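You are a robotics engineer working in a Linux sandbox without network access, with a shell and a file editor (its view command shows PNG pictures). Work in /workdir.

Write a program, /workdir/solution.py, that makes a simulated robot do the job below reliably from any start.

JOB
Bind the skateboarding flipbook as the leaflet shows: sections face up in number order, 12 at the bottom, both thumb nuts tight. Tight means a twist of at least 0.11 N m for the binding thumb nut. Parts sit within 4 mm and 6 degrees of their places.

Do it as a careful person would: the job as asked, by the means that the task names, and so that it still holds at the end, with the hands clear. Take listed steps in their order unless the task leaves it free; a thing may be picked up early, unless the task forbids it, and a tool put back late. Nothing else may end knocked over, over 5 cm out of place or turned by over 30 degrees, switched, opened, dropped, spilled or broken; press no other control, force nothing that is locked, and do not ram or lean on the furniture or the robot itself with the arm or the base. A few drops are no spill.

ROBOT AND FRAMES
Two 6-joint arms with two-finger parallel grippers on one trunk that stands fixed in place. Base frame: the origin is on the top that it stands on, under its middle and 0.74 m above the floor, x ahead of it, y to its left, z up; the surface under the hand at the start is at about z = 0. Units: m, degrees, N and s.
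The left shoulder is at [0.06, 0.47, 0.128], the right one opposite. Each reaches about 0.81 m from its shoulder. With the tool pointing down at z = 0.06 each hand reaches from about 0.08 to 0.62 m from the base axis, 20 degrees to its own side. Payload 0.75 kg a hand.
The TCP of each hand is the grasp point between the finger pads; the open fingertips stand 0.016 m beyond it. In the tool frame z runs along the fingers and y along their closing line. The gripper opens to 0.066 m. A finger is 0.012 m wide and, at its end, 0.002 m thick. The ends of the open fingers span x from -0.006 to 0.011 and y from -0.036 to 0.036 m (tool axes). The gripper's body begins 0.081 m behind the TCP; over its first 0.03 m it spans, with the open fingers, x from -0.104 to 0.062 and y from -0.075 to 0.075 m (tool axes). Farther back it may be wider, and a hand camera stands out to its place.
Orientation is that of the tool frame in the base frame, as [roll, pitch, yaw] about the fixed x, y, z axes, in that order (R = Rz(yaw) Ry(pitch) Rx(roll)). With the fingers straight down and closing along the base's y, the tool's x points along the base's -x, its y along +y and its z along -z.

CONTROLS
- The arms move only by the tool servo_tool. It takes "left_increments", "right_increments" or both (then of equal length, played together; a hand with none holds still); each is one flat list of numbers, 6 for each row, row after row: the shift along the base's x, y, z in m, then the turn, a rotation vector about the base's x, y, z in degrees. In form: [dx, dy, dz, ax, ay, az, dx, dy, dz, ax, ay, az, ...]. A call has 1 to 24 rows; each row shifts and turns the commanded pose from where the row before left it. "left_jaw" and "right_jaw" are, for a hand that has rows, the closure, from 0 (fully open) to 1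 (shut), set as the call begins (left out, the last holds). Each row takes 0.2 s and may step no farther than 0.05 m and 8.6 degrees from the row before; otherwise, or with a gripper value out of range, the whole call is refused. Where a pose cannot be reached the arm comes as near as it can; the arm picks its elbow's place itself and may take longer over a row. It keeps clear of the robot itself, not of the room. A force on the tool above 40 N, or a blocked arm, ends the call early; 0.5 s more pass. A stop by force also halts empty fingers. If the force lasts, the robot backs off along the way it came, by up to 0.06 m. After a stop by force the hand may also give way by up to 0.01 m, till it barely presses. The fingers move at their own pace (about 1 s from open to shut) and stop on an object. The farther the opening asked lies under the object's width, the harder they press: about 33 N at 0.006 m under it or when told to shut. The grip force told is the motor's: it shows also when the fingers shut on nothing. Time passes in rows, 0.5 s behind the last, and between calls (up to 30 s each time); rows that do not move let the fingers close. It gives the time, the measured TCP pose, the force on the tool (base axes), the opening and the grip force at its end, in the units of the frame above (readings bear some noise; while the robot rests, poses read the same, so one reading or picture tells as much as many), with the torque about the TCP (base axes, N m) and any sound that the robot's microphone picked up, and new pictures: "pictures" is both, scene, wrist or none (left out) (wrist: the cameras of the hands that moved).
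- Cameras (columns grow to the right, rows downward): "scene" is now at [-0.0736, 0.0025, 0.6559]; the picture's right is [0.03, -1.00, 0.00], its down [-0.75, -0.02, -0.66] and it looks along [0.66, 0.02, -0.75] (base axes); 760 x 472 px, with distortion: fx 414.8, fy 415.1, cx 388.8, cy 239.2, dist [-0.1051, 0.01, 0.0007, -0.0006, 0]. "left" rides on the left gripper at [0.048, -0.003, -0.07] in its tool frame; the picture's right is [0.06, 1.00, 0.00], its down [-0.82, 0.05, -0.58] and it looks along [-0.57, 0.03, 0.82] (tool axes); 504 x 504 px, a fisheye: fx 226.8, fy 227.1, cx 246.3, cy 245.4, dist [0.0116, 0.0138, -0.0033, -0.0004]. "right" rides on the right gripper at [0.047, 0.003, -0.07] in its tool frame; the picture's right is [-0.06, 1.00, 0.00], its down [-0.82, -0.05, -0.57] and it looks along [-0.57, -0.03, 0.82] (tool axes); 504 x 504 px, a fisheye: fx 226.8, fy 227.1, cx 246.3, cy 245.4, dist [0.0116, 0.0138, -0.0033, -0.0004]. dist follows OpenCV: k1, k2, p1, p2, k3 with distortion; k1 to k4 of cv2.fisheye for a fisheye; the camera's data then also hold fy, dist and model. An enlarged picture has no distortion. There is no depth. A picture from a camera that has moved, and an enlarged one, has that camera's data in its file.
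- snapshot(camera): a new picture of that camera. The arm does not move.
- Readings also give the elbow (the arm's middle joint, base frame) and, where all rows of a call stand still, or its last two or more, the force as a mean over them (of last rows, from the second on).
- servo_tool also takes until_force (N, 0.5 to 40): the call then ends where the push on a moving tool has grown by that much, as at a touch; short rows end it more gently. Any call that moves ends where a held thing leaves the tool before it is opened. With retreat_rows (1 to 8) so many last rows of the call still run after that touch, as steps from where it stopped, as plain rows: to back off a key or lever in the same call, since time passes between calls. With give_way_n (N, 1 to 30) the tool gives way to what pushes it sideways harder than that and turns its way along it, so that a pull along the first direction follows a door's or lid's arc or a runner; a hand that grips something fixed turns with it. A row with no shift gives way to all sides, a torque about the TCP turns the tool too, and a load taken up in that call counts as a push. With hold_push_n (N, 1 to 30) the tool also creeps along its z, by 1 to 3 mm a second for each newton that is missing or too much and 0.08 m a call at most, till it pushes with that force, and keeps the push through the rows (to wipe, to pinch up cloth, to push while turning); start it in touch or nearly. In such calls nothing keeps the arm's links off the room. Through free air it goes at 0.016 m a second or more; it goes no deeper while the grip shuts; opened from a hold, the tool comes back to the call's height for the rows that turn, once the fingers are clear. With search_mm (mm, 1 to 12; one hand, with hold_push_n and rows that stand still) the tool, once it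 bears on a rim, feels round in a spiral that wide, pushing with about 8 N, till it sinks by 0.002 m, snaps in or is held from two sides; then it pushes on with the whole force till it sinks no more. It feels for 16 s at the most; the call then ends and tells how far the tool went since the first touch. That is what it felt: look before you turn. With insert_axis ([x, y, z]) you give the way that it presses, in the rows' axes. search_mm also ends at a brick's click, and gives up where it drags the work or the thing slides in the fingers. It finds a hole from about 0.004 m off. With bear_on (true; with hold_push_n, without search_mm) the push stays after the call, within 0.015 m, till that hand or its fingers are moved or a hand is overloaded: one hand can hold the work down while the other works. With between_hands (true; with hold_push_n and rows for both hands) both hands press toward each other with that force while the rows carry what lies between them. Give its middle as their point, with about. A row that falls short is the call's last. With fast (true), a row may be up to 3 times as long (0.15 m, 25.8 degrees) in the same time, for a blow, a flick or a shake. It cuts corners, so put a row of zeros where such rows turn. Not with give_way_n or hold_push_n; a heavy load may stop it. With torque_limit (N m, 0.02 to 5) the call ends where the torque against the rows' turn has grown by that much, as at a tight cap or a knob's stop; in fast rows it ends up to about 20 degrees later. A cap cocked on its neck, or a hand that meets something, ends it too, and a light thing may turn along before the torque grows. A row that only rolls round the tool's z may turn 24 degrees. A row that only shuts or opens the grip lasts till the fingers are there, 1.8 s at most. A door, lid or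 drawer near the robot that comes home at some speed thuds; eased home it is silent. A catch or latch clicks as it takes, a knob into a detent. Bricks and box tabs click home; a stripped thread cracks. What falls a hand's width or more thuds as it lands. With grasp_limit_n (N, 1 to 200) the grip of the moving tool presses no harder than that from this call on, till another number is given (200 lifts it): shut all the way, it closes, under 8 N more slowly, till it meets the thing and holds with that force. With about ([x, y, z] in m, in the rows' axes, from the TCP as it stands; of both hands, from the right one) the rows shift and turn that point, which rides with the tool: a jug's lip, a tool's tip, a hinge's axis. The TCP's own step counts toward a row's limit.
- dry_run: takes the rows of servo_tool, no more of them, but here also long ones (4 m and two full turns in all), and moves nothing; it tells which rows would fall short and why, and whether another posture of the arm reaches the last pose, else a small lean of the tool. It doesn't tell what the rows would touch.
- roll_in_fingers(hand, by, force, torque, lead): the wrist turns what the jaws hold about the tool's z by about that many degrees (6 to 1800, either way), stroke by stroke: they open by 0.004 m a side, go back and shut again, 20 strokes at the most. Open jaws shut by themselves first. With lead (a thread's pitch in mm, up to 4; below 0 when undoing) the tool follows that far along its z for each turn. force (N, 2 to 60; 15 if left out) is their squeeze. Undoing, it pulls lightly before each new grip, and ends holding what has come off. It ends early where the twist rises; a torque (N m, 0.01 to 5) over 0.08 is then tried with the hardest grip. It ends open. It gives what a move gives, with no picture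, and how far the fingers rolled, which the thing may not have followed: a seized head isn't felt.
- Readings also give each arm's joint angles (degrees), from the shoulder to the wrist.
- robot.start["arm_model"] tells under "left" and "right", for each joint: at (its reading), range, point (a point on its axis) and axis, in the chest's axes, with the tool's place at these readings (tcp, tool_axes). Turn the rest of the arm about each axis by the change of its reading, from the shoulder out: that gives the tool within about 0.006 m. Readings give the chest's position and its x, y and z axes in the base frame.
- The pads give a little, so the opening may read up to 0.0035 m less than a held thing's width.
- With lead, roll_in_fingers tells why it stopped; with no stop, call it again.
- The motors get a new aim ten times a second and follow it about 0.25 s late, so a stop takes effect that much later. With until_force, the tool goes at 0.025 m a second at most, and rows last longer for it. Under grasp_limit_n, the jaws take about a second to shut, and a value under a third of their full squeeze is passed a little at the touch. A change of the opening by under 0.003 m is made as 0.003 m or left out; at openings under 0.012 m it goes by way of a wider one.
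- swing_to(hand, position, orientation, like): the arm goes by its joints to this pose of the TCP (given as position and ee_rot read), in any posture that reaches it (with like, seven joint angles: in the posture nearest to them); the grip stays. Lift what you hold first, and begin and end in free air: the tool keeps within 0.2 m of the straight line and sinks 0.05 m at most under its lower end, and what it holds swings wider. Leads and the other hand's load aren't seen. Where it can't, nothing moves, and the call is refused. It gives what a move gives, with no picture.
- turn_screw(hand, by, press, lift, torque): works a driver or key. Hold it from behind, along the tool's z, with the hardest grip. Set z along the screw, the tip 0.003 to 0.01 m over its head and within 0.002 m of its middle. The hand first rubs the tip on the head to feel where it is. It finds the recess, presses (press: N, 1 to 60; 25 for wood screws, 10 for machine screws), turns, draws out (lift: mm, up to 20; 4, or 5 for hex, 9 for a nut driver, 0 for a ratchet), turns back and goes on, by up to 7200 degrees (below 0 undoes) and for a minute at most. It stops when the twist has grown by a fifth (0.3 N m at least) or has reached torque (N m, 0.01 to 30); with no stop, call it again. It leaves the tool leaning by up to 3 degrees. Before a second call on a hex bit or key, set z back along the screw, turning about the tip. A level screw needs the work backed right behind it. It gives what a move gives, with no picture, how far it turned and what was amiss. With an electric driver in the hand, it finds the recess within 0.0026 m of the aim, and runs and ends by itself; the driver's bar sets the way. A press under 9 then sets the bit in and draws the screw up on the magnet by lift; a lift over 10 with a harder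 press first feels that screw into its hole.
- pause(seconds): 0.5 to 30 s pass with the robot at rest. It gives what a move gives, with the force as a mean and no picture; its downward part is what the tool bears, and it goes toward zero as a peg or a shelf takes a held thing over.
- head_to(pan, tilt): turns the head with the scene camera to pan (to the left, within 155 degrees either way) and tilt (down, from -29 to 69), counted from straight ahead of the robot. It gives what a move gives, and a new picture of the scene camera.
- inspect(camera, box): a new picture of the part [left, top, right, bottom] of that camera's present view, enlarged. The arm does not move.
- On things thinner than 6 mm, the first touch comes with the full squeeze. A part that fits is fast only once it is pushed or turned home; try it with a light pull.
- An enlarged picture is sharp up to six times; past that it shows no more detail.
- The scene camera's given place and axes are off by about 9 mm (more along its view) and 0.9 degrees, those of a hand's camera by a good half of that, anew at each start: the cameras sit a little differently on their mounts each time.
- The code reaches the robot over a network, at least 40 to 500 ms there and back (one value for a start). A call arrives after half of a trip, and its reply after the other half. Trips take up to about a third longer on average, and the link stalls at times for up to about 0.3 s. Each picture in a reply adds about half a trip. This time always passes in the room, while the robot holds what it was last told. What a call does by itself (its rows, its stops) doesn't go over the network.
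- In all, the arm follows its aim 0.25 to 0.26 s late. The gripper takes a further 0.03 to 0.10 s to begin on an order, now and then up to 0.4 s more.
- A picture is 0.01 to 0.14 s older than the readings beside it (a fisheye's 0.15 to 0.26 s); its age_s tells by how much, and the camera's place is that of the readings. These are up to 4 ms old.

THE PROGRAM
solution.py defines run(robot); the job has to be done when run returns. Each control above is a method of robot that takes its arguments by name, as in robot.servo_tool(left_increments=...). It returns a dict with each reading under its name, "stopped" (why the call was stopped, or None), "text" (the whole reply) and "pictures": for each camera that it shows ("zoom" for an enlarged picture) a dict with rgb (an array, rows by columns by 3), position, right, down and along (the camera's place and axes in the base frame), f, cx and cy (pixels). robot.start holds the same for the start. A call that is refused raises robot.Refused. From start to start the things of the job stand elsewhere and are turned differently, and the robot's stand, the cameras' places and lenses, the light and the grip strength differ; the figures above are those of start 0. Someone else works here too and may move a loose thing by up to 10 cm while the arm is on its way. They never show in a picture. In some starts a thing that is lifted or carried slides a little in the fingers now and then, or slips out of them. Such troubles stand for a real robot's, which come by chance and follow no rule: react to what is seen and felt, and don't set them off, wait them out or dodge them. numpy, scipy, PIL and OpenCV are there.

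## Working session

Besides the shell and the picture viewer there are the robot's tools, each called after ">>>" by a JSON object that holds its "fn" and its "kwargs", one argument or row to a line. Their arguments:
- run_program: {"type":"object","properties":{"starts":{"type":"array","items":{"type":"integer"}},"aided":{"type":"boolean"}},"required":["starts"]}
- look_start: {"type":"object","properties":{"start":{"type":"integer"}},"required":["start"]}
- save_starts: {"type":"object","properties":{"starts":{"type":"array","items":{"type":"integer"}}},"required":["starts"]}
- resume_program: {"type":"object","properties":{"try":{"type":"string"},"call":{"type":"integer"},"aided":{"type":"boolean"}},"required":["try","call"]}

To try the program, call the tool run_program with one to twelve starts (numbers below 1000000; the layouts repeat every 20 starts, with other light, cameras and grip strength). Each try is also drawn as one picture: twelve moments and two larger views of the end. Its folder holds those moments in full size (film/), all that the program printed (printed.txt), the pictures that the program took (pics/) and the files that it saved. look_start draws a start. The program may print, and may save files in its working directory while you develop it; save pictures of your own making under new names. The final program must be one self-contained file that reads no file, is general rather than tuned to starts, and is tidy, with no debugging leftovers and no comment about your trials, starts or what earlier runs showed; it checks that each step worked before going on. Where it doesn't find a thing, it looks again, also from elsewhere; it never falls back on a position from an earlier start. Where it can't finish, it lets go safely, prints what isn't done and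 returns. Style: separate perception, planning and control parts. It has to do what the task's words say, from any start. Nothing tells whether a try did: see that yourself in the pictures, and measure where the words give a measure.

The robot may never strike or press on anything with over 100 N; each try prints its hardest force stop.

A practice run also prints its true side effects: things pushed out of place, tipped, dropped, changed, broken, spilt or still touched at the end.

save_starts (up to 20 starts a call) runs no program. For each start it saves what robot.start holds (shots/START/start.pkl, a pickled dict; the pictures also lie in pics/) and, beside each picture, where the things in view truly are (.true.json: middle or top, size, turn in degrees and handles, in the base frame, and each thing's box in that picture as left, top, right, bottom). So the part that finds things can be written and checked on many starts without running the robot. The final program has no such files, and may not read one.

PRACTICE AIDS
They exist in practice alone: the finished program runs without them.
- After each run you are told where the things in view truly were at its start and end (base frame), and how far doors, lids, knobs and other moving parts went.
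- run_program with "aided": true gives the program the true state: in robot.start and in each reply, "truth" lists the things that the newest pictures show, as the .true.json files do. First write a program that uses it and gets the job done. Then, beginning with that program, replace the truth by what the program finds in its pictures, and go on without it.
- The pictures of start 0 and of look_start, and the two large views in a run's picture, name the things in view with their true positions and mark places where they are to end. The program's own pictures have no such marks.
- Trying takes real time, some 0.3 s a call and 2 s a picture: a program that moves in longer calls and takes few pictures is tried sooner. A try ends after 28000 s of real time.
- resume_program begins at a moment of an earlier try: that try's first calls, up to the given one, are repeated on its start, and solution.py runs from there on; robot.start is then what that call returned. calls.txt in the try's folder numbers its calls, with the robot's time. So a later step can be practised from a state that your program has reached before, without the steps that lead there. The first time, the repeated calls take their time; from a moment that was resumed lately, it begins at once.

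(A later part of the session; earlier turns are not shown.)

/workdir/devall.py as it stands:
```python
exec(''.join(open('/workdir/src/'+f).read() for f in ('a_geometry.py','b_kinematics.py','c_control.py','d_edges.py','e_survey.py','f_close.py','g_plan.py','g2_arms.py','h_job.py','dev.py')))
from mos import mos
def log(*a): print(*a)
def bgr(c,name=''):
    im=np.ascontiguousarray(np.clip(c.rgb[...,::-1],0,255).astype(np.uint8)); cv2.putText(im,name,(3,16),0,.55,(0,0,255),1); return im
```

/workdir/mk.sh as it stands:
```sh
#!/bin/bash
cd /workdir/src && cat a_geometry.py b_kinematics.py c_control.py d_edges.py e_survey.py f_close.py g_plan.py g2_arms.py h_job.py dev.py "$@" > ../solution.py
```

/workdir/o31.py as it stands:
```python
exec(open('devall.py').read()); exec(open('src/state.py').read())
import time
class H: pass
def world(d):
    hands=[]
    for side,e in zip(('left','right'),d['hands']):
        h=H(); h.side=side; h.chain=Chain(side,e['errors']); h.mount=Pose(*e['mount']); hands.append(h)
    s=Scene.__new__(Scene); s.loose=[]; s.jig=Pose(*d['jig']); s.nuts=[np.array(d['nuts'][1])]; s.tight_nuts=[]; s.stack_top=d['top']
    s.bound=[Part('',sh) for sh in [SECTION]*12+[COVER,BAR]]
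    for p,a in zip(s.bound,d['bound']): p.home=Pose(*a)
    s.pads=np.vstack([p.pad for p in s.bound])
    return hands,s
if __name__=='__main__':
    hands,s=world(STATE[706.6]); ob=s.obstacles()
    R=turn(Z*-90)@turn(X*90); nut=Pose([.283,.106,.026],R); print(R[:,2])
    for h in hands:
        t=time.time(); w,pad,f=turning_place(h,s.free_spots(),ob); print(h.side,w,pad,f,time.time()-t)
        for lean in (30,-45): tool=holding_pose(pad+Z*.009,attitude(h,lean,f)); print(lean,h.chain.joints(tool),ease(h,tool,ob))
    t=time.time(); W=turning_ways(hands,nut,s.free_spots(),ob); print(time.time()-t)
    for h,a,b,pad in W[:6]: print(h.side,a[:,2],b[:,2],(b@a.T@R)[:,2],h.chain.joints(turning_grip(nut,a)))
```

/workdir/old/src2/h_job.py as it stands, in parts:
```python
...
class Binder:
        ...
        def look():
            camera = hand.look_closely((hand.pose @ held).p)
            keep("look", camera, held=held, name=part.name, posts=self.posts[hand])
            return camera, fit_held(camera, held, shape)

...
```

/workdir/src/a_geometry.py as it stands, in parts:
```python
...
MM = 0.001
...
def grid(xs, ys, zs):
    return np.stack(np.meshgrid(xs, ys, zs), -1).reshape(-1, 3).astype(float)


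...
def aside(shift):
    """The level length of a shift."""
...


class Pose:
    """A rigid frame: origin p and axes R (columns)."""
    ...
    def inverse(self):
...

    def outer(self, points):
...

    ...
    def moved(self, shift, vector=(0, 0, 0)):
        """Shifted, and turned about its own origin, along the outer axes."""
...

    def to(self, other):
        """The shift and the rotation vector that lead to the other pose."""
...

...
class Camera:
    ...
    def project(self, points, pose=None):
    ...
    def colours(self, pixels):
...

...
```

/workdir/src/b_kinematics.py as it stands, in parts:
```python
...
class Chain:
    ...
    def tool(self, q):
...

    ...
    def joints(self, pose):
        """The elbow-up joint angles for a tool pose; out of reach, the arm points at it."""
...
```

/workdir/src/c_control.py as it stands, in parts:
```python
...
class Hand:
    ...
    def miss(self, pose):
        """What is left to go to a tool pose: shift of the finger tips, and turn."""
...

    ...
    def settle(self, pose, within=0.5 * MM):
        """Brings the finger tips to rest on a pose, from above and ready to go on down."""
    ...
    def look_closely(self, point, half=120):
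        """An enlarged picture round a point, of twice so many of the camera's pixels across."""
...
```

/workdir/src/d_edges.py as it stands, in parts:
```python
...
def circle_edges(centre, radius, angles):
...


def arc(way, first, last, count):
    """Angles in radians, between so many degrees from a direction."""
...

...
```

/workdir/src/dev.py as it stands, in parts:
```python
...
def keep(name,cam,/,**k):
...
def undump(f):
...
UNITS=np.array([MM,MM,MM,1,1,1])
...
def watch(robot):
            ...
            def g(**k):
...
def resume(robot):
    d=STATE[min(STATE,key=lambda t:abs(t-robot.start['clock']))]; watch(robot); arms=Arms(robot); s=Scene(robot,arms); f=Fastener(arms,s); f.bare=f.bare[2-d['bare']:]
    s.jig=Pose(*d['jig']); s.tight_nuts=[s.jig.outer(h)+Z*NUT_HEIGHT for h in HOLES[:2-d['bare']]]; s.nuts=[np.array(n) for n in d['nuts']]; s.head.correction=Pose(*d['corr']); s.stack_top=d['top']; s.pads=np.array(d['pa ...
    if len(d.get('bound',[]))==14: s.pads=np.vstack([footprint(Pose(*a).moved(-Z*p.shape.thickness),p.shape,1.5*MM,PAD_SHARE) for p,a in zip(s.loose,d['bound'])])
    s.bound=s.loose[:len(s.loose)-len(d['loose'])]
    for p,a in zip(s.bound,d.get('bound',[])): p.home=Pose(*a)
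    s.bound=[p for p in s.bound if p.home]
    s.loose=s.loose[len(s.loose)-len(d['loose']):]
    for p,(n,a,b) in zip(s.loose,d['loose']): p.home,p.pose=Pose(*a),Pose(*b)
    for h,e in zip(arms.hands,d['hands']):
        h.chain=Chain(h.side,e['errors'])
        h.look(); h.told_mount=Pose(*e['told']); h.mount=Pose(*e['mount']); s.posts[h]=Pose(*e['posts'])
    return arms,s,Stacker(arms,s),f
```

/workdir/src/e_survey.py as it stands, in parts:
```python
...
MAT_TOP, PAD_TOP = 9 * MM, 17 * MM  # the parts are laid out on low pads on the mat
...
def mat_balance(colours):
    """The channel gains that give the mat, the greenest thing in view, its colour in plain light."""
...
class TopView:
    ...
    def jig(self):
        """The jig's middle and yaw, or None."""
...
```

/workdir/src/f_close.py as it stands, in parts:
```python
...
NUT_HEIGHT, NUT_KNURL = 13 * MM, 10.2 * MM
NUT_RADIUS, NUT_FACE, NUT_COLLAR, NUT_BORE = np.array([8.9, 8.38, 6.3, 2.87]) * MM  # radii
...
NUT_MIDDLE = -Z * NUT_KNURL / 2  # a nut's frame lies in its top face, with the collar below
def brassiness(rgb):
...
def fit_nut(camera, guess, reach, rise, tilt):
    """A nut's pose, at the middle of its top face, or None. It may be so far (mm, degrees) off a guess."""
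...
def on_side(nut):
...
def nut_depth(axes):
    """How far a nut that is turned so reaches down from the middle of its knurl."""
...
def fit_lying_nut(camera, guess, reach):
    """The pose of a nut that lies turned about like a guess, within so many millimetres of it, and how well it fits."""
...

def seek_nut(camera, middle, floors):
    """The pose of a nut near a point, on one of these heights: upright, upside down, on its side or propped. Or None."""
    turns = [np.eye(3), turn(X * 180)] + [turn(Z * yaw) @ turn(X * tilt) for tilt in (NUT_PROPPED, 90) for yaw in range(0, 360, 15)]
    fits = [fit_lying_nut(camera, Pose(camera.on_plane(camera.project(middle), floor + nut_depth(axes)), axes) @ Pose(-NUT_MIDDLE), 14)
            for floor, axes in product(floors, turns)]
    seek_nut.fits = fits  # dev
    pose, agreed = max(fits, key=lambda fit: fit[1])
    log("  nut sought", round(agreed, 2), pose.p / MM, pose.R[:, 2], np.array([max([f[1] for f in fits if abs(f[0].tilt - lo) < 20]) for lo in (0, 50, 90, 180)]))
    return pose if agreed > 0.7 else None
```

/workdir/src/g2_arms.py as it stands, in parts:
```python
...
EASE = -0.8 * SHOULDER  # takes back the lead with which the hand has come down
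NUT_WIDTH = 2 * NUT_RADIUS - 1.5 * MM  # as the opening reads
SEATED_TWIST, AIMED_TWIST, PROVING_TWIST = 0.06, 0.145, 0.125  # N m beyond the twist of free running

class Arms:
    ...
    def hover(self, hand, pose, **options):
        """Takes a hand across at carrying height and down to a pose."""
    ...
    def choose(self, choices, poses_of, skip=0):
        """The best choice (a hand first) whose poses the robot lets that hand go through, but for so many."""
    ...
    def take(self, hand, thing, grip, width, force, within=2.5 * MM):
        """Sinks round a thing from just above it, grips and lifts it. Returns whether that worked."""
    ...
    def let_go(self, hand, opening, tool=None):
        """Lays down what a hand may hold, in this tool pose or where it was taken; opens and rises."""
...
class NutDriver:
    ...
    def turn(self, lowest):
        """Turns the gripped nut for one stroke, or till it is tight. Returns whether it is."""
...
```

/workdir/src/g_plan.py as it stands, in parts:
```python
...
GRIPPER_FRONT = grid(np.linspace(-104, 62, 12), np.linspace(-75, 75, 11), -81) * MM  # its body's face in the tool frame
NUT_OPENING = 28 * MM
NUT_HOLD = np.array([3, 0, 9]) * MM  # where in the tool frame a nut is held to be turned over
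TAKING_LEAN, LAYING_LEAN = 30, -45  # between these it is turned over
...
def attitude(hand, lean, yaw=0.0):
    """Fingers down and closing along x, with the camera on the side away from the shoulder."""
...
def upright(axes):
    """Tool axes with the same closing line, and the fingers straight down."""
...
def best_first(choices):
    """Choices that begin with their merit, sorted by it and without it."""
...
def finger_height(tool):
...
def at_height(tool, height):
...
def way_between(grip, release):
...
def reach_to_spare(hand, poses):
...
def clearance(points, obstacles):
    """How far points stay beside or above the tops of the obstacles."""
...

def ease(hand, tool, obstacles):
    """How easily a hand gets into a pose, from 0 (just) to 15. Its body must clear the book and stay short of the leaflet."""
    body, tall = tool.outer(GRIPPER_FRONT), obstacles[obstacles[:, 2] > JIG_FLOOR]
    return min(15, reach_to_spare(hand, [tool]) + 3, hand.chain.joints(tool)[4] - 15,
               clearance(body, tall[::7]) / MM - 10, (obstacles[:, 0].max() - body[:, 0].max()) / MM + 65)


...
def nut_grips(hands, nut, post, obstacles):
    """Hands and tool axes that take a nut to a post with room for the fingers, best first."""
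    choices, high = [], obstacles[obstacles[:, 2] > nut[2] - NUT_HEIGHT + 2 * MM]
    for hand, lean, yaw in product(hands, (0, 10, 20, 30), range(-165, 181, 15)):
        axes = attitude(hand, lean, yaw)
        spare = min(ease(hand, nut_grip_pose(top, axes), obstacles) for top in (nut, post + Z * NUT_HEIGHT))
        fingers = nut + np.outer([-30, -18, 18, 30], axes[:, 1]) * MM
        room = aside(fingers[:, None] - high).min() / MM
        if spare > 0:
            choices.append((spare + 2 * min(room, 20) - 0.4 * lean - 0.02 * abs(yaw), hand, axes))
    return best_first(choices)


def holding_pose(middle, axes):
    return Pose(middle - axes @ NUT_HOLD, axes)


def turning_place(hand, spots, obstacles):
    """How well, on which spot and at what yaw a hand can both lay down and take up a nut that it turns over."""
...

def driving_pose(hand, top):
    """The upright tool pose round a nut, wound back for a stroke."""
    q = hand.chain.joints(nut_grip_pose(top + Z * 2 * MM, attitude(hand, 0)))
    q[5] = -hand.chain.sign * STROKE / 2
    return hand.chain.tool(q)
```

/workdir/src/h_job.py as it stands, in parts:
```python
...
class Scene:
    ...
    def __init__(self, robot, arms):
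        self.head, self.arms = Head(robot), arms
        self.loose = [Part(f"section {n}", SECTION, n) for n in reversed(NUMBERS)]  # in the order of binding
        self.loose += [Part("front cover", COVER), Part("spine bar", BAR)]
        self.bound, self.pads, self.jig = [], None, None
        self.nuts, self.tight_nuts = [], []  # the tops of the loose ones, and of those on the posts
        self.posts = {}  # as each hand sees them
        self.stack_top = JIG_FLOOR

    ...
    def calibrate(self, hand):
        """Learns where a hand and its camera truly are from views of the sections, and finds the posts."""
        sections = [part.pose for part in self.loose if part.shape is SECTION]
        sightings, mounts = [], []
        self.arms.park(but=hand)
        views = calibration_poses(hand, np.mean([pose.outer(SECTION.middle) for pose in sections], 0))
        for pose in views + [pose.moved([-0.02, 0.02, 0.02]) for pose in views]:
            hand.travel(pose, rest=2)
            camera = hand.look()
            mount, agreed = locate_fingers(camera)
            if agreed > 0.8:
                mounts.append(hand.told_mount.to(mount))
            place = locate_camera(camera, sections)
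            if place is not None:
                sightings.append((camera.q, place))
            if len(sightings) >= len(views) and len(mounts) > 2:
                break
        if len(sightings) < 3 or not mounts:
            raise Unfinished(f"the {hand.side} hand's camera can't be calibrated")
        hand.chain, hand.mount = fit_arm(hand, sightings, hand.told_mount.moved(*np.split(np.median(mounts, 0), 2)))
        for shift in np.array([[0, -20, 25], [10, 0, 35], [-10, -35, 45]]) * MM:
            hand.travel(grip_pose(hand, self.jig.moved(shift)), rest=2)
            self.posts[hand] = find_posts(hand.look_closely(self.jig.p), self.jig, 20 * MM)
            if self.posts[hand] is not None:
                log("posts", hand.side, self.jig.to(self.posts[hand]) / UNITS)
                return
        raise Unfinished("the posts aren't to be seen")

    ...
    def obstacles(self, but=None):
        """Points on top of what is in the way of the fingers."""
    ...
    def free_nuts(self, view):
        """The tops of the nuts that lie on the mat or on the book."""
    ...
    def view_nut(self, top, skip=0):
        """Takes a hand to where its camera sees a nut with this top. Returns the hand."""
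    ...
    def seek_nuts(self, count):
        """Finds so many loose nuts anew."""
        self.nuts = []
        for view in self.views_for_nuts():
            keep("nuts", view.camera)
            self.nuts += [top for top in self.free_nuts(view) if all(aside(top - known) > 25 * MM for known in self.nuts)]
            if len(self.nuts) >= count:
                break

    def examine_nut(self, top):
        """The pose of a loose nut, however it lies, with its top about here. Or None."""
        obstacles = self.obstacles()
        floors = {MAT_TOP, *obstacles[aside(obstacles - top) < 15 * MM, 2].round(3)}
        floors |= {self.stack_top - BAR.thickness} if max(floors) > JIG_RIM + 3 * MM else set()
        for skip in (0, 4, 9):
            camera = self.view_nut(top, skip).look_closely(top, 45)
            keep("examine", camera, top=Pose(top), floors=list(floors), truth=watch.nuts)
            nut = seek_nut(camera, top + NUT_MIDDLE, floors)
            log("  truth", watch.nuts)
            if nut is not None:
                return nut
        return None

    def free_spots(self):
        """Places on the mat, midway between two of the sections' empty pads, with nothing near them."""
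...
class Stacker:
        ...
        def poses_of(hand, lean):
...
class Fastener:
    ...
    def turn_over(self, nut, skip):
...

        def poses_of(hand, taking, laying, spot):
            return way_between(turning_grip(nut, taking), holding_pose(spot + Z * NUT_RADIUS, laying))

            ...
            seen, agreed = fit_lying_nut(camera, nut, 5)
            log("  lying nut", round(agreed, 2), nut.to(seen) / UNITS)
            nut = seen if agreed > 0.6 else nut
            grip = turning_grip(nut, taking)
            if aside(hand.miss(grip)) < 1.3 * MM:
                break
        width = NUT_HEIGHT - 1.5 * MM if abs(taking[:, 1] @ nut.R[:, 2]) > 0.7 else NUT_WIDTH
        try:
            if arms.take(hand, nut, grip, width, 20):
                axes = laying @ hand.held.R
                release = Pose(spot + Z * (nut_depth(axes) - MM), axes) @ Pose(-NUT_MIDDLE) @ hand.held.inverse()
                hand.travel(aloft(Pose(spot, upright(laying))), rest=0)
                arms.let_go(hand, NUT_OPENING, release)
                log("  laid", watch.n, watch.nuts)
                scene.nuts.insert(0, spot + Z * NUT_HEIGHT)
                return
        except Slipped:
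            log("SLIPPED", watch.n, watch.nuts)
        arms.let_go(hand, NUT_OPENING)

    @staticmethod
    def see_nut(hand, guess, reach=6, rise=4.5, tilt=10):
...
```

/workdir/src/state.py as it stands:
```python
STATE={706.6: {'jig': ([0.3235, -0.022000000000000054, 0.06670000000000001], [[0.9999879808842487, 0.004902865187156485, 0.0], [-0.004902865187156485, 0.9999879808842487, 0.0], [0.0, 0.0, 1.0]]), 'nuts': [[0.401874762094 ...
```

```bash
cd /workdir && cat > o37.py <<'EOF'
exec(open('devall.py').read())
import sys,glob
def log(*a): pass
for r in sorted(glob.glob('runs/03[2345]_*')):
    try: E=[k for k in undump(f'{r}/keep.pkl') if k[0]=='nut']
    except Exception as e: continue
    out=[]
    for n,c,k in E[:1]:
        pose=fit_nut(c,k['guess'],9,1,.3)
        if pose is None: out.append(None); continue
        ang=np.linspace(0,2*np.pi,16,endpoint=False)
        pts=np.vstack([circle_edges(-Z*d*MM,rr*MM,ang)[:,0] for d,rr in ((1,7),(5,7),(9,7),(5,4.5))])
        out.append(np.median(brassiness(c.colours(c.project(pose.outer(pts))))).round(3))
    print(r[5:],out,end='; ',flush=True)
EOF
timeout 550 python o37.py
```

```text
032_start107 [np.float64(0.037)]; 032_start138 []; 032_start162 []; 032_start60 []; 032_start72 []; 032_start73 []; 032_start74 [np.float64(0.141)]; 032_start75 [np.float64(0.115)]; 032_start76 [np.float64(0.116)]; 032_start77 []; 032_start78 []; 032_start79 [np.float64(0.129)]; 033_start72 []; 033_start73 []; 033_start74 []; 033_start77 []; 034_start72 []; 034_start74 []; 034_start77 []; 035_start80 [np.float64(0.131)]; 035_start81 [np.float64(0.091)]; 035_start82 [np.float64(0.128)]; 035_start83 [np.float64(0.125)]; 035_start84 [np.float64(0.099)]; 035_start85 [np.float64(0.107)]; 035_start86 [np.float64(0.082)]; 035_start87 [np.float64(0.102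)]; 035_start88 [np.float64(0.102)]; 035_start89 [np.float64(0.107)]; 035_start90 [np.float64(0.08)]; 035_start91 [np.float64(0.113)]; 
```

```bash
cd /workdir && cat > o37.py <<'EOF'
exec(open('devall.py').read())
import sys,glob
def log(*a): pass
for r in sorted(glob.glob('runs/03[25]_*')):
    try: K=undump(f'{r}/keep.pkl')
    except Exception as e: continue
    E=[k for k in K if k[0]=='nut']
    for n,c,k in E[:1]:
        pose=fit_nut(c,k['guess'],9,1,.3)
        if pose is None: continue
        side=np.sign(c.given.inverse().p[0]*0+ (c.tool.inverse()@c.given).p[1])
        W=[w for m,w,_ in K if m=='done' and np.allclose((w.tool.inverse()@w.pose).p,(c.tool.inverse()@c.pose).p,atol=1e-5)]
        if not W: print(r,'no wide'); continue
        bal=[mat_balance(w.rgb+4) for w in (W[0],W[-1])]
        ang=np.linspace(0,2*np.pi,16,endpoint=False)
        pts=np.vstack([circle_edges(-Z*d*MM,rr*MM,ang)[:,0] for d,rr in ((1,7),(5,7),(9,7),(5,4.5))])
        col=c.colours(c.project(pose.outer(pts)))+4
        print(r[5:],[(b/b[1]).round(2) for b in bal],np.median(brassiness(col)).round(3),[np.median(brassiness(col*b/b[1])).round(3) for b in bal], np.median(np.log((col*bal[0])[:,1]/(col*bal[0])[:,2])).round(2),flush=True)
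EOF
timeout 550 python o37.py | sed 's/np.float[0-9]*//g;s/array//g'
```

```text
032_start107 [([0.81, 1.  , 1.11]), ([0.8, 1. , 1.1])] 0.024 [(0.139), (0.147)] 1.02
032_start74 [([0.98, 1.  , 1.03]), ([0.98, 1.  , 1.03])] 0.127 [(0.133), (0.131)] 1.02
032_start75 [([0.97, 1.  , 1.01]), ([0.96, 1.  , 1.01])] 0.104 [(0.121), (0.131)] 1.01
032_start76 [([1.02, 1.  , 0.92]), ([0.99, 1.  , 0.92])] 0.109 [(0.119), (0.138)] 0.81
032_start79 [([0.98, 1.  , 1.06]), ([0.96, 1.  , 1.05])] 0.115 [(0.116), (0.134)] 1.01
035_start80 [([1.01, 1.  , 0.99]), ([1.01, 1.  , 0.98])] 0.115 [(0.114), (0.111)] 1.08
035_start81 [([0.96, 1.  , 0.98]), ([0.94, 1.  , 0.98])] 0.079 [(0.11), (0.125)] 1.01
035_start82 [([0.96, 1.  , 1.04]), ([0.95, 1.  , 1.04])] 0.118 [(0.133), (0.139)] 0.96
035_start83 [([1.  , 1.  , 1.02]), ([0.98, 1.  , 1.01])] 0.115 [(0.111), (0.129)] 0.98
035_start84 [([0.98, 1.  , 0.97]), ([0.96, 1.  , 0.97])] 0.09 [(0.108), (0.121)] 0.97
035_start85 [([0.99, 1.  , 0.98]), ([0.98, 1.  , 0.96])] 0.096 [(0.106), (0.118)] 1.0
035_start86 [([0.89, 1.  , 1.06]), ([0.89, 1.  , 1.05])] 0.074 [(0.136), (0.135)] 0.95
035_start87 [([0.94, 1.  , 1.08]), ([0.94, 1.  , 1.07])] 0.087 [(0.109), (0.114)] 1.09
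035_start88 [([1.  , 1.  , 0.96]), ([0.98, 1.  , 0.95])] 0.091 [(0.101), (0.114)] 1.0
035_start89 [([0.97, 1.  , 1.01]), ([0.94, 1.  , 1.  ])] 0.096 [(0.114), (0.14)] 1.0
035_start90 [([0.92, 1.  , 1.03]), ([0.94, 1.  , 1.04])] 0.069 [(0.112), (0.103)] 1.03
035_start91 [([0.98, 1.  , 1.02]), ([0.96, 1.  , 1.01])] 0.103 [(0.111), (0.131)] 0.97
```

```bash
cd /workdir && cp -r src old/src_042 && python - <<'EOF'
def sub(f,a,b,n=1):
    s=open('src/'+f).read(); assert s.count(a)==n,(f,a,s.count(a)); open('src/'+f,'w').write(s.replace(a,b))
sub('f_close.py','''def seek_nut(camera, middle, floors):
''','''def is_brass(camera, nut, balance):
    """Whether the picture, with these gains on its channels, shows brass where a nut in this pose would be."""
    body = np.vstack([circle_edges(-Z * depth * MM, 7 * MM, arc(X, 0, 330, 12))[:, 0] for depth in (1, 5, 9)])
    return np.median(brassiness((camera.colours(camera.project(nut.outer(body))) + 4) * balance / balance[1])) > 0.04


def seek_nut(camera, middle, floors, balance):
''')
sub('f_close.py','''    pose, agreed = max(fits, key=lambda fit: fit[1])
    log("  nut sought"''','''    pose, agreed = max(fits, key=lambda fit: fit[1] * is_brass(camera, fit[0], balance))
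    log("  nut sought"''')
sub('f_close.py','''for lo in (0, 50, 90, 180)]))
    return pose if agreed > 0.7 else None''','''for lo in (0, 50, 90, 180)]))
    return pose if agreed > 0.7 and is_brass(camera, pose, balance) else None''')
sub('h_job.py','''        self.posts = {}  # as each hand sees them
''','''        self.decoys = []  # places where what looked like a nut from afar was none
        self.posts, self.balances = {}, {}  # the posts as each hand sees them, and the colour gains of its camera
''')
sub('h_job.py','''                sightings.append((camera.q, place))
''','''                sightings.append((camera.q, place))
                self.balances[hand] = mat_balance(camera.rgb + 4)
''')
sub('h_job.py','''            self.nuts += [top for top in self.free_nuts(view) if all(aside(top - known) > 25 * MM for known in self.nuts)]
            if len(self.nuts) >= count:
                break
''','''            tops = [top for top in self.free_nuts(view) if all(aside(top - decoy) > 12 * MM for decoy in self.decoys)]
            self.nuts += [top for top in tops if all(aside(top - known) > 25 * MM for known in self.nuts)]
            if len(self.nuts) >= count:
                return
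        self.decoys = []
''')
sub('h_job.py','''            camera = self.view_nut(top, skip).look_closely(top, 45)
''','''            hand = self.view_nut(top, skip)
            camera = hand.look_closely(top, 45)
''')
sub('h_job.py','''top + NUT_MIDDLE, floors)
            log("  truth", watch.nuts)
            if nut is not None:
                return nut
        return None
''','''top + NUT_MIDDLE, floors, self.balances[hand])
            log("  truth", watch.nuts)
            if nut is not None:
                return nut
        self.decoys.append(top)
        return None
''')
sub('dev.py',"h.look(); h.told_mount","s.balances[h]=mat_balance(h.look().rgb+4); h.told_mount")
sub('g_plan.py','''    return min(15, reach_to_spare(hand, [tool]) + 3, hand.chain.joints(tool)[4] - 15,
''','''    pitch, spin = hand.chain.joints(tool)[4:]
    return min(15, reach_to_spare(hand, [tool]) + 3, pitch - 15, 168 - abs(spin),
''')
sub('g_plan.py','''def ease(hand,''','''def finger_points(opening):
    """Points on the open fingers, which widen toward the gripper's body."""
    across, outward, back = grid([0, 0.5, 1], [0, 1], np.arange(0, 60, 5)).T
    finger = np.c_[across * (10 + 0.55 * back) - 1.5 - 0.37 * back, outward * (2 + 0.52 * back), 15 - back] * MM + Y * opening / 2
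    return np.vstack([finger, finger * [1, -1, 1]])


def ease(hand,''')
EOF
grep -n "def turning_grip" -A32 src/g_plan.py | cut -c1-60 | head -3; grep -n "TURNOVER\|HALT\|STOPPED\|down \|lying nut\|laid" runs/041_start88/log.txt | cut -c1-170 | head -70
```

```text
191:def turning_grip(nut, axes):
192-    """The tool pose round a toppled nut, with the finge
193-    grip = holding_pose(nut.outer(NUT_MIDDLE), axes)
10:down [ 0.84 -0.52  0.81  0.01  0.02  0.11]
23:down [ 0.45 -0.43  0.2  -0.05  0.01 -0.22]
33:TURNOVER left [-0.53 -0.85 -0.01] [ 0.  0. -1.] [ 0.  0. -1.] [-1.    0.   -0.01] [0.26 0.18 0.01] 71
34:  lying nut 0.98 [ 0.12  0.7   0.36 -0.09 -0.    0.61]
35:down [ 0.88  0.27 -0.58 -0.18 -0.06 -0.03]
36:STOPPED 79 stopped in row 6 (left hand): the held thing left the tool; the commanded pose is now the measured one
38:HALT left [-0.24 -1.43 -0.69  0.16  0.19 -0.16]
46:TURNOVER right [-0.75 -0.66  0.03] [ 0.13  0.12 -0.98] [ 0.17 -0.   -0.98] [-1.    0.    0.03] [ 0.27 -0.16  0.01] 90
47:  lying nut 0.48 [ 2.62  3.21  1.12 -0.36  0.43  2.01]
48:down [-0.12 -0.23 -3.31 -0.4   0.11  0.22]
59:TURNOVER right [-0.75 -0.66 -0.01] [ 0.13  0.12 -0.98] [ 0.5  -0.   -0.87] [-0.94  0.   -0.35] [ 0.27 -0.16  0.01] 153
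60:  lying nut 0.43 [ 2.84  2.52 -0.4  -0.59  0.57  4.19]
61:down [ 0.74  0.04 -3.28  0.21 -0.13  0.32]
67:TURNOVER right [-0.74 -0.67 -0.01] [ 0.13  0.12 -0.98] [ 0.17 -0.   -0.98] [-1.    0.   -0.01] [ 0.27 -0.16  0.01] 180
68:  lying nut 0.75 [ 0.19  5.12 -1.55 -0.51  0.16  0.44]
69:  lying nut 0.82 [ 0.06  0.12 -0.3   0.   -0.38  0.13]
70:down [ 0.2   0.03 -5.5  -0.1   0.09  0.1 ]
79:down [ 0.37 -0.85  0.1   0.18  0.09  0.15]
89:TURNOVER left [ 0.95  0.32 -0.02] [ 0.  0. -1.] [ 0.  0. -1.] [-1.    0.   -0.02] [0.26 0.18 0.01] 231
90:  lying nut 0.92 [-0.78 -0.44  0.52  0.32 -0.8  -0.09]
91:down [ 1.26 -0.88  0.02  0.04 -0.1  -0.28]
94:  laid 249 [([0.418, 0.016, 0.017], 132.0, 90), ([0.282, 0.17, 0.017], -90.0, 90)]
97:TURNOVER left [-1.   -0.01  0.01] [ 0.5   0.01 -0.87] [-0.71  0.   -0.71] [-0.25 -0.    0.97] [0.26 0.18 0.01] 253
98:  lying nut 0.87 [-2.45  1.59 -2.02  0.05 -0.85 -1.03]
99:  lying nut 0.87 [-0.   -0.45 -0.58  0.1  -0.7   0.18]
100:down [ 3.73 -0.42 -2.34 -1.24 -1.44 -0.09]
101:  laid 284 [([0.418, 0.016, 0.017], 132.0, 90), ([0.283, 0.172, 0.016], -22.0, 0)]
107:down [ 1.08 -0.23  1.08  0.12 -0.11  0.  ]
121:down [ 0.79 -0.57  0.84  0.09  0.07  0.  ]
131:TURNOVER right [-0.74 -0.67 -0.01] [ 0.13  0.12 -0.98] [ 0.17 -0.   -0.98] [-1.    0.   -0.01] [ 0.27 -0.16  0.01] 343
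132:  lying nut 0.82 [-0.28  5.45 -1.68 -0.4   0.28  0.27]
133:  lying nut 0.85 [ 0.01 -0.15 -0.49  0.03 -0.37  0.13]
134:down [-0.35 -0.23 -5.26 -0.31  0.33  0.35]
140:TURNOVER right [-0.74 -0.67 -0.  ] [ 0.13  0.12 -0.98] [ 0.5  -0.   -0.87] [-0.94  0.   -0.35] [ 0.27 -0.16  0.01] 377
141:  lying nut 0.44 [ 2.62  2.71 -0.37 -0.68  0.58  4.32]
142:down [-0.03 -0.96 -3.02 -0.08  0.07  0.  ]
148:TURNOVER left [-0.74 -0.67 -0.01] [ 0.12 -0.13 -0.98] [-0.   -0.17 -0.98] [-1.   -0.   -0.01] [0.26 0.18 0.01] 413
152:  lying nut 0.81 [-0.52  1.58  0.89 -1.35  1.45  0.47]
155:HALT left [-0.29  4.19  5.08  6.71 -6.08 -7.34]
156:  lying nut 0.8 [ 0.21 -0.17 -0.18 -0.01  0.07  0.24]
158:HALT left [-0.32  4.33  4.06  6.52 -4.98 -7.28]
159:  lying nut 0.88 [-0.01  0.27  0.12  0.13 -0.15 -0.  ]
160:down [-12.91  -4.47 -72.53   0.85   4.33  -1.47]
169:TURNOVER right [-0.75 -0.66  0.02] [ 0.13  0.11 -0.98] [ 0.17 -0.   -0.98] [-1.    0.    0.02] [ 0.27 -0.16  0.01] 443
170:  lying nut 0.79 [-0.08  5.46 -1.98  0.58 -0.86  1.29]
171:  lying nut 0.8 [ 0.02 -0.02 -0.22 -0.03 -0.44  0.01]
172:down [ 0.72 -0.62 -4.92 -0.29  0.28  0.31]
179:TURNOVER right [-0.74 -0.67 -0.  ] [ 0.13  0.12 -0.98] [ 0.5  -0.   -0.87] [-0.94 -0.   -0.35] [ 0.27 -0.16  0.01] 487
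180:  lying nut 0.79 [-0.31  5.42 -1.87 -0.41  0.17  0.16]
181:  lying nut 0.83 [ 0.08 -0.24 -0.25 -0.01 -0.26  0.18]
182:down [ 1.71 -0.88 -0.17 -0.12 -0.33  0.17]
186:  laid 525 [([0.284, -0.172, 0.017], 90.0, 90), ([0.358, 0.037, 0.017], 89.0, 90)]
189:TURNOVER right [-1.    0.01  0.01] [ 0.5  -0.   -0.87] [-0.71  0.   -0.71] [-0.25  0.    0.97] [ 0.27 -0.16  0.01] 531
190:  lying nut 0.96 [-1.   -0.13 -0.38  0.05 -0.82  0.75]
191:down [ 2.36  1.15 -1.54  1.08 -1.65  0.4 ]
194:  laid 551 [([0.28, -0.171, 0.016], 111.0, 0), ([0.358, 0.037, 0.017], 89.0, 90)]
200:down [ 1.23 -0.15  0.87  0.15 -0.26  0.4 ]
```

```bash
cd /workdir && python - <<'EOF'
def sub(f,a,b,n=1):
    s=open('src/'+f).read(); assert s.count(a)==n,(f,a,s.count(a)); open('src/'+f,'w').write(s.replace(a,b))
s=open('src/g_plan.py').read()
i=s.index('def turning_grip'); j=s.index('def driving_pose')
s=s[:i]+'''def turning_grips(hand, nut, obstacles):
    """Tool poses round a toppled nut that leave the open fingers room, each with its merit and the nut's width in it."""
    middle = nut.outer(NUT_MIDDLE)
    floor = middle[2] - nut_depth(nut.R)
    close = obstacles[(aside(obstacles - middle) < 80 * MM) & (obstacles[:, 2] > floor + 3 * MM)]
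    yaws = np.degrees(np.arctan2(nut.R[1, 2], nut.R[0, 2])) + np.arange(0, 360, 90 if on_side(nut) else 15)
    for lean, yaw in product(range(0, TAKING_LEAN + 1, 10), yaws):
        grip = holding_pose(middle, attitude(hand, lean, yaw))
        by_ends = abs(grip.R[:, 1] @ nut.R[:, 2]) > 0.7
        width = NUT_HEIGHT - 1.5 * MM if by_ends else NUT_WIDTH
        for lift in (-1.2, 3, 7.5)[:3 if by_ends else 2]:
            grip = at_height(grip, max(finger_height(grip), floor + lift * MM))
            room = clearance(grip.outer(finger_points(width + NUT_PLAY)), close) / MM
            if room > 1.6:
                yield 5 * min(room, 4.5) + min(room, 8) - lift, grip, width


def turning_ways(hands, nut, spots, obstacles):
    """Ways to lay a toppled nut on a free spot, upright or as near to that as may be, best first.

    Each is a hand, its pose as it takes the nut, the nut's width there, its axes as it lays it down, and the spot."""
    choices = []
    for hand in hands:
        worth, spot, facing = turning_place(hand, spots, obstacles)
        goals = np.array([Z, -attitude(hand, 0, facing)[:, 0], -Z])  # for the nut's axis, each one turn from the last
        for merit, grip, width in turning_grips(hand, nut, obstacles):
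            lean = np.degrees(np.arccos(np.clip(-grip.R[2, 2], -1, 1)))
            for other, spin in [(LAYING_LEAN, 0), (TAKING_LEAN, 0), *product([lean], range(0, 360, 90))]:
                laying = attitude(hand, other, facing + spin)
                nearness = goals @ laying @ grip.R.T @ nut.R[:, 2]
                if nearness.max() > 0.89:
                    release = holding_pose(spot + Z * NUT_RADIUS, laying)
                    spare = min(worth, ease(hand, grip, obstacles), ease(hand, release, obstacles))
                    gain = 40 * min(nearness.max(), 0.97) - 10 * nearness.argmax()
                    if spare > 0:
                        choices.append((merit + gain + 0.3 * spare, hand, grip, width, laying, spot))
    return best_first(choices)


'''+s[j:]
s=s.replace('''NUT_OPENING = 28 * MM
''','''NUT_WIDTH, NUT_PLAY = 2 * NUT_RADIUS - 1.5 * MM, 11.5 * MM  # as the opening reads, and how much wider it opens
NUT_OPENING = NUT_WIDTH + NUT_PLAY
''')
open('src/g_plan.py','w').write(s)
sub('g2_arms.py','''NUT_WIDTH = 2 * NUT_RADIUS - 1.5 * MM  # as the opening reads
''','')
s=open('src/h_job.py').read()
i=s.index('        def poses_of(hand, taking, laying, spot)'); j=s.index('        try:\n            if arms.take(hand, nut, grip, width, 20)')
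s=s[:i]+'''        def poses_of(hand, grip, width, laying, spot):
            return way_between(grip, holding_pose(spot + Z * NUT_RADIUS, laying))

        ways = turning_ways(arms.hands, nut, scene.free_spots(), scene.obstacles())
        hand, grip, width, laying, spot = arms.choose(ways, poses_of, skip)
        log("TURNOVER", hand.side, nut.R[:, 2], grip.R[:, 2], laying[:, 2], (laying @ grip.R.T @ nut.R)[:, 2], spot, finger_height(grip), watch.n)
        arms.hover(hand, grip.moved(Z * 35 * MM), opening=width + NUT_PLAY)
        for _ in range(3):
            hand.settle(grip.moved(Z * 21 * MM), 0.8 * MM)
            camera = hand.look_closely(nut.p, 60)
            keep("lying", camera, guess=nut)
            seen, agreed = fit_lying_nut(camera, nut, 7)
            log("  lying nut", round(agreed, 2), nut.to(seen) / UNITS)
            if agreed > 0.6 and is_brass(camera, seen, scene.balances[hand]):
                nut, grip = seen, grip.moved((seen.outer(NUT_MIDDLE) - nut.outer(NUT_MIDDLE)) * [1, 1, 0])
            if aside(hand.miss(grip)) < 1.3 * MM or not hand.aim_known:
                break
'''+s[j:]
s=s.replace('''            log("SLIPPED", watch.n, watch.nuts)
        arms.let_go(hand, NUT_OPENING)

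    @staticmethod''','''            log("SLIPPED", watch.n, watch.nuts)
        arms.let_go(hand, width + NUT_PLAY)

    @staticmethod''')
open('src/h_job.py','w').write(s)
EOF
cat > o38.py <<'EOF'
__name__='x'
exec(open('o31.py').read())
rng=np.random.default_rng(0)
for clock in (697.5,921.2):
    hands,s=world(STATE[clock]); ob=s.obstacles(); spots=s.free_spots()
    for name,loc,yaw in (('side x+',(47,-40),0),('side x-',(-47,-40),180),('end y+',(0,29),90),('end y-',(0,-113),-90),('perp',(45,-40),90),('perp2',(47,-40),-90),('corner',(46,27),45)):
        p=s.jig.outer([loc[0]*MM,loc[1]*MM,0]); p[2]=MAT_TOP+NUT_RADIUS
        R=turn(Z*(s.jig.yaw+yaw))@turn(X*90); nut=Pose(p,R)@Pose(-NUT_MIDDLE)
        t=time.time(); W=turning_ways(hands,nut,spots,ob)
        print(name,len(W),round(time.time()-t,1),*[(h.side,g.R[:,2],round(w/MM),round(finger_height(g)/MM),(b@g.R.T@R)[:,2]) for h,g,w,b,_ in W[:1]])
EOF
timeout 500 python o38.py | sed 's/array//g'
```

```text
side x+ 3 3.3 ('right', ([-0.17, -0.  , -0.98]), 12, 9, ([ 1., -0.,  0.]))
side x- 9 2.9 ('left', ([ 0.17,  0.  , -0.98]), 12, 9, ([ 1., -0.,  0.]))
end y+ 6 3.3 ('left', ([ 0.  , -0.17, -0.98]), 12, 9, ([ 1., -0.,  0.]))
end y- 3 2.6 ('right', ([-0.  ,  0.17, -0.98]), 12, 9, ([1., 0., 0.]))
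perp 0 3.7
perp2 6 3.0 ('right', ([-0.17, -0.  , -0.98]), 16, 9, ([1., 0., 0.]))
corner 21 2.6 ('left', ([ 0.,  0., -1.]), 12, 11, ([ 1., -0.,  0.]))
side x+ 9 3.0 ('right', ([-0.17, -0.  , -0.98]), 12, 9, ([-1.,  0.,  0.]))
side x- 9 2.9 ('right', ([ 0.17,  0.  , -0.98]), 12, 9, ([-1.,  0.,  0.]))
end y+ 3 2.5 ('left', ([ 0.  , -0.17, -0.98]), 12, 9, ([-1.,  0.,  0.]))
end y- 6 2.7 ('right', ([-0.  ,  0.34, -0.94]), 12, 8, ([-1.,  0.,  0.]))
perp 0 3.4
perp2 12 3.8 ('right', ([-0.17, -0.  , -0.98]), 16, 9, ([-1.,  0.,  0.]))
corner 15 2.8 ('left', ([ 0.,  0., -1.]), 12, 11, ([-1.,  0.,  0.]))
```

```bash
cd /workdir && python - <<'EOF'
def sub(f,a,b,n=1):
    s=open('src/'+f).read(); assert s.count(a)==n,(f,a,s.count(a)); open('src/'+f,'w').write(s.replace(a,b))
sub('g_plan.py','''        grip = holding_pose(middle, attitude(hand, lean, yaw))
        by_ends = abs(grip.R[:, 1] @ nut.R[:, 2]) > 0.7
        width = NUT_HEIGHT - 1.5 * MM if by_ends else NUT_WIDTH
        for lift in (-1.2, 3, 7.5)[:3 if by_ends else 2]:
            grip = at_height(grip, max(finger_height(grip), floor + lift * MM))
            room = clearance(grip.outer(finger_points(width + NUT_PLAY)), close) / MM
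            if room > 1.6:
                yield 5 * min(room, 4.5) + min(room, 8) - lift, grip, width
''','''        axes = attitude(hand, lean, yaw)
        by_ends = abs(axes[:, 1] @ nut.R[:, 2]) > 0.7
        width, grips = NUT_HEIGHT - 1.5 * MM if by_ends else NUT_WIDTH, []
        for lift, shift in product((-1.2, 3, 7.5)[:3 if by_ends else 2], (0, -4, 4)):
            grip = holding_pose(middle + upright(axes)[:, 0] * shift * MM, axes)
            grip = at_height(grip, max(finger_height(grip), floor + lift * MM))
            room = clearance(grip.outer(finger_points(width + NUT_PLAY)), close) / MM
            if room > 1.6:
                grips.append((5 * min(room, 4.5) + min(room, 8) - lift - 2 * abs(shift), grip, width))
            if room > 8:
                break
        yield from sorted(grips, key=lambda choice: -choice[0])[:2]
''')
EOF
timeout 500 python o38.py | sed 's/array//g' | head -7
```

```text
side x+ 6 7.6 ('right', ([-0.17, -0.  , -0.98]), 12, 9, ([ 1., -0.,  0.]))
side x- 16 6.4 ('left', ([ 0.17,  0.  , -0.98]), 12, 9, ([ 1., -0.,  0.]))
end y+ 14 4.9 ('left', ([ 0.  , -0.17, -0.98]), 12, 9, ([ 1., -0.,  0.]))
end y- 6 4.8 ('right', ([-0.  ,  0.17, -0.98]), 12, 9, ([1., 0., 0.]))
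perp 12 7.7 ('right', ([-0.34, -0.  , -0.94]), 16, 8, ([ 0.42, -0.  ,  0.91]))
perp2 9 6.2 ('right', ([-0.17, -0.  , -0.98]), 16, 9, ([1., 0., 0.]))
corner 10 3.4 ('left', ([ 0.,  0., -1.]), 12, 11, ([ 1., -0.,  0.]))
```

```bash
cd /workdir && ./mk.sh && python -c "
import ast;ast.parse(open('solution.py').read())
import solution" && (python -m pyflakes solution.py 2>&1 | head -20); cp -r src old/src_043
```

```text
python3.13: No module named pyflakes
```

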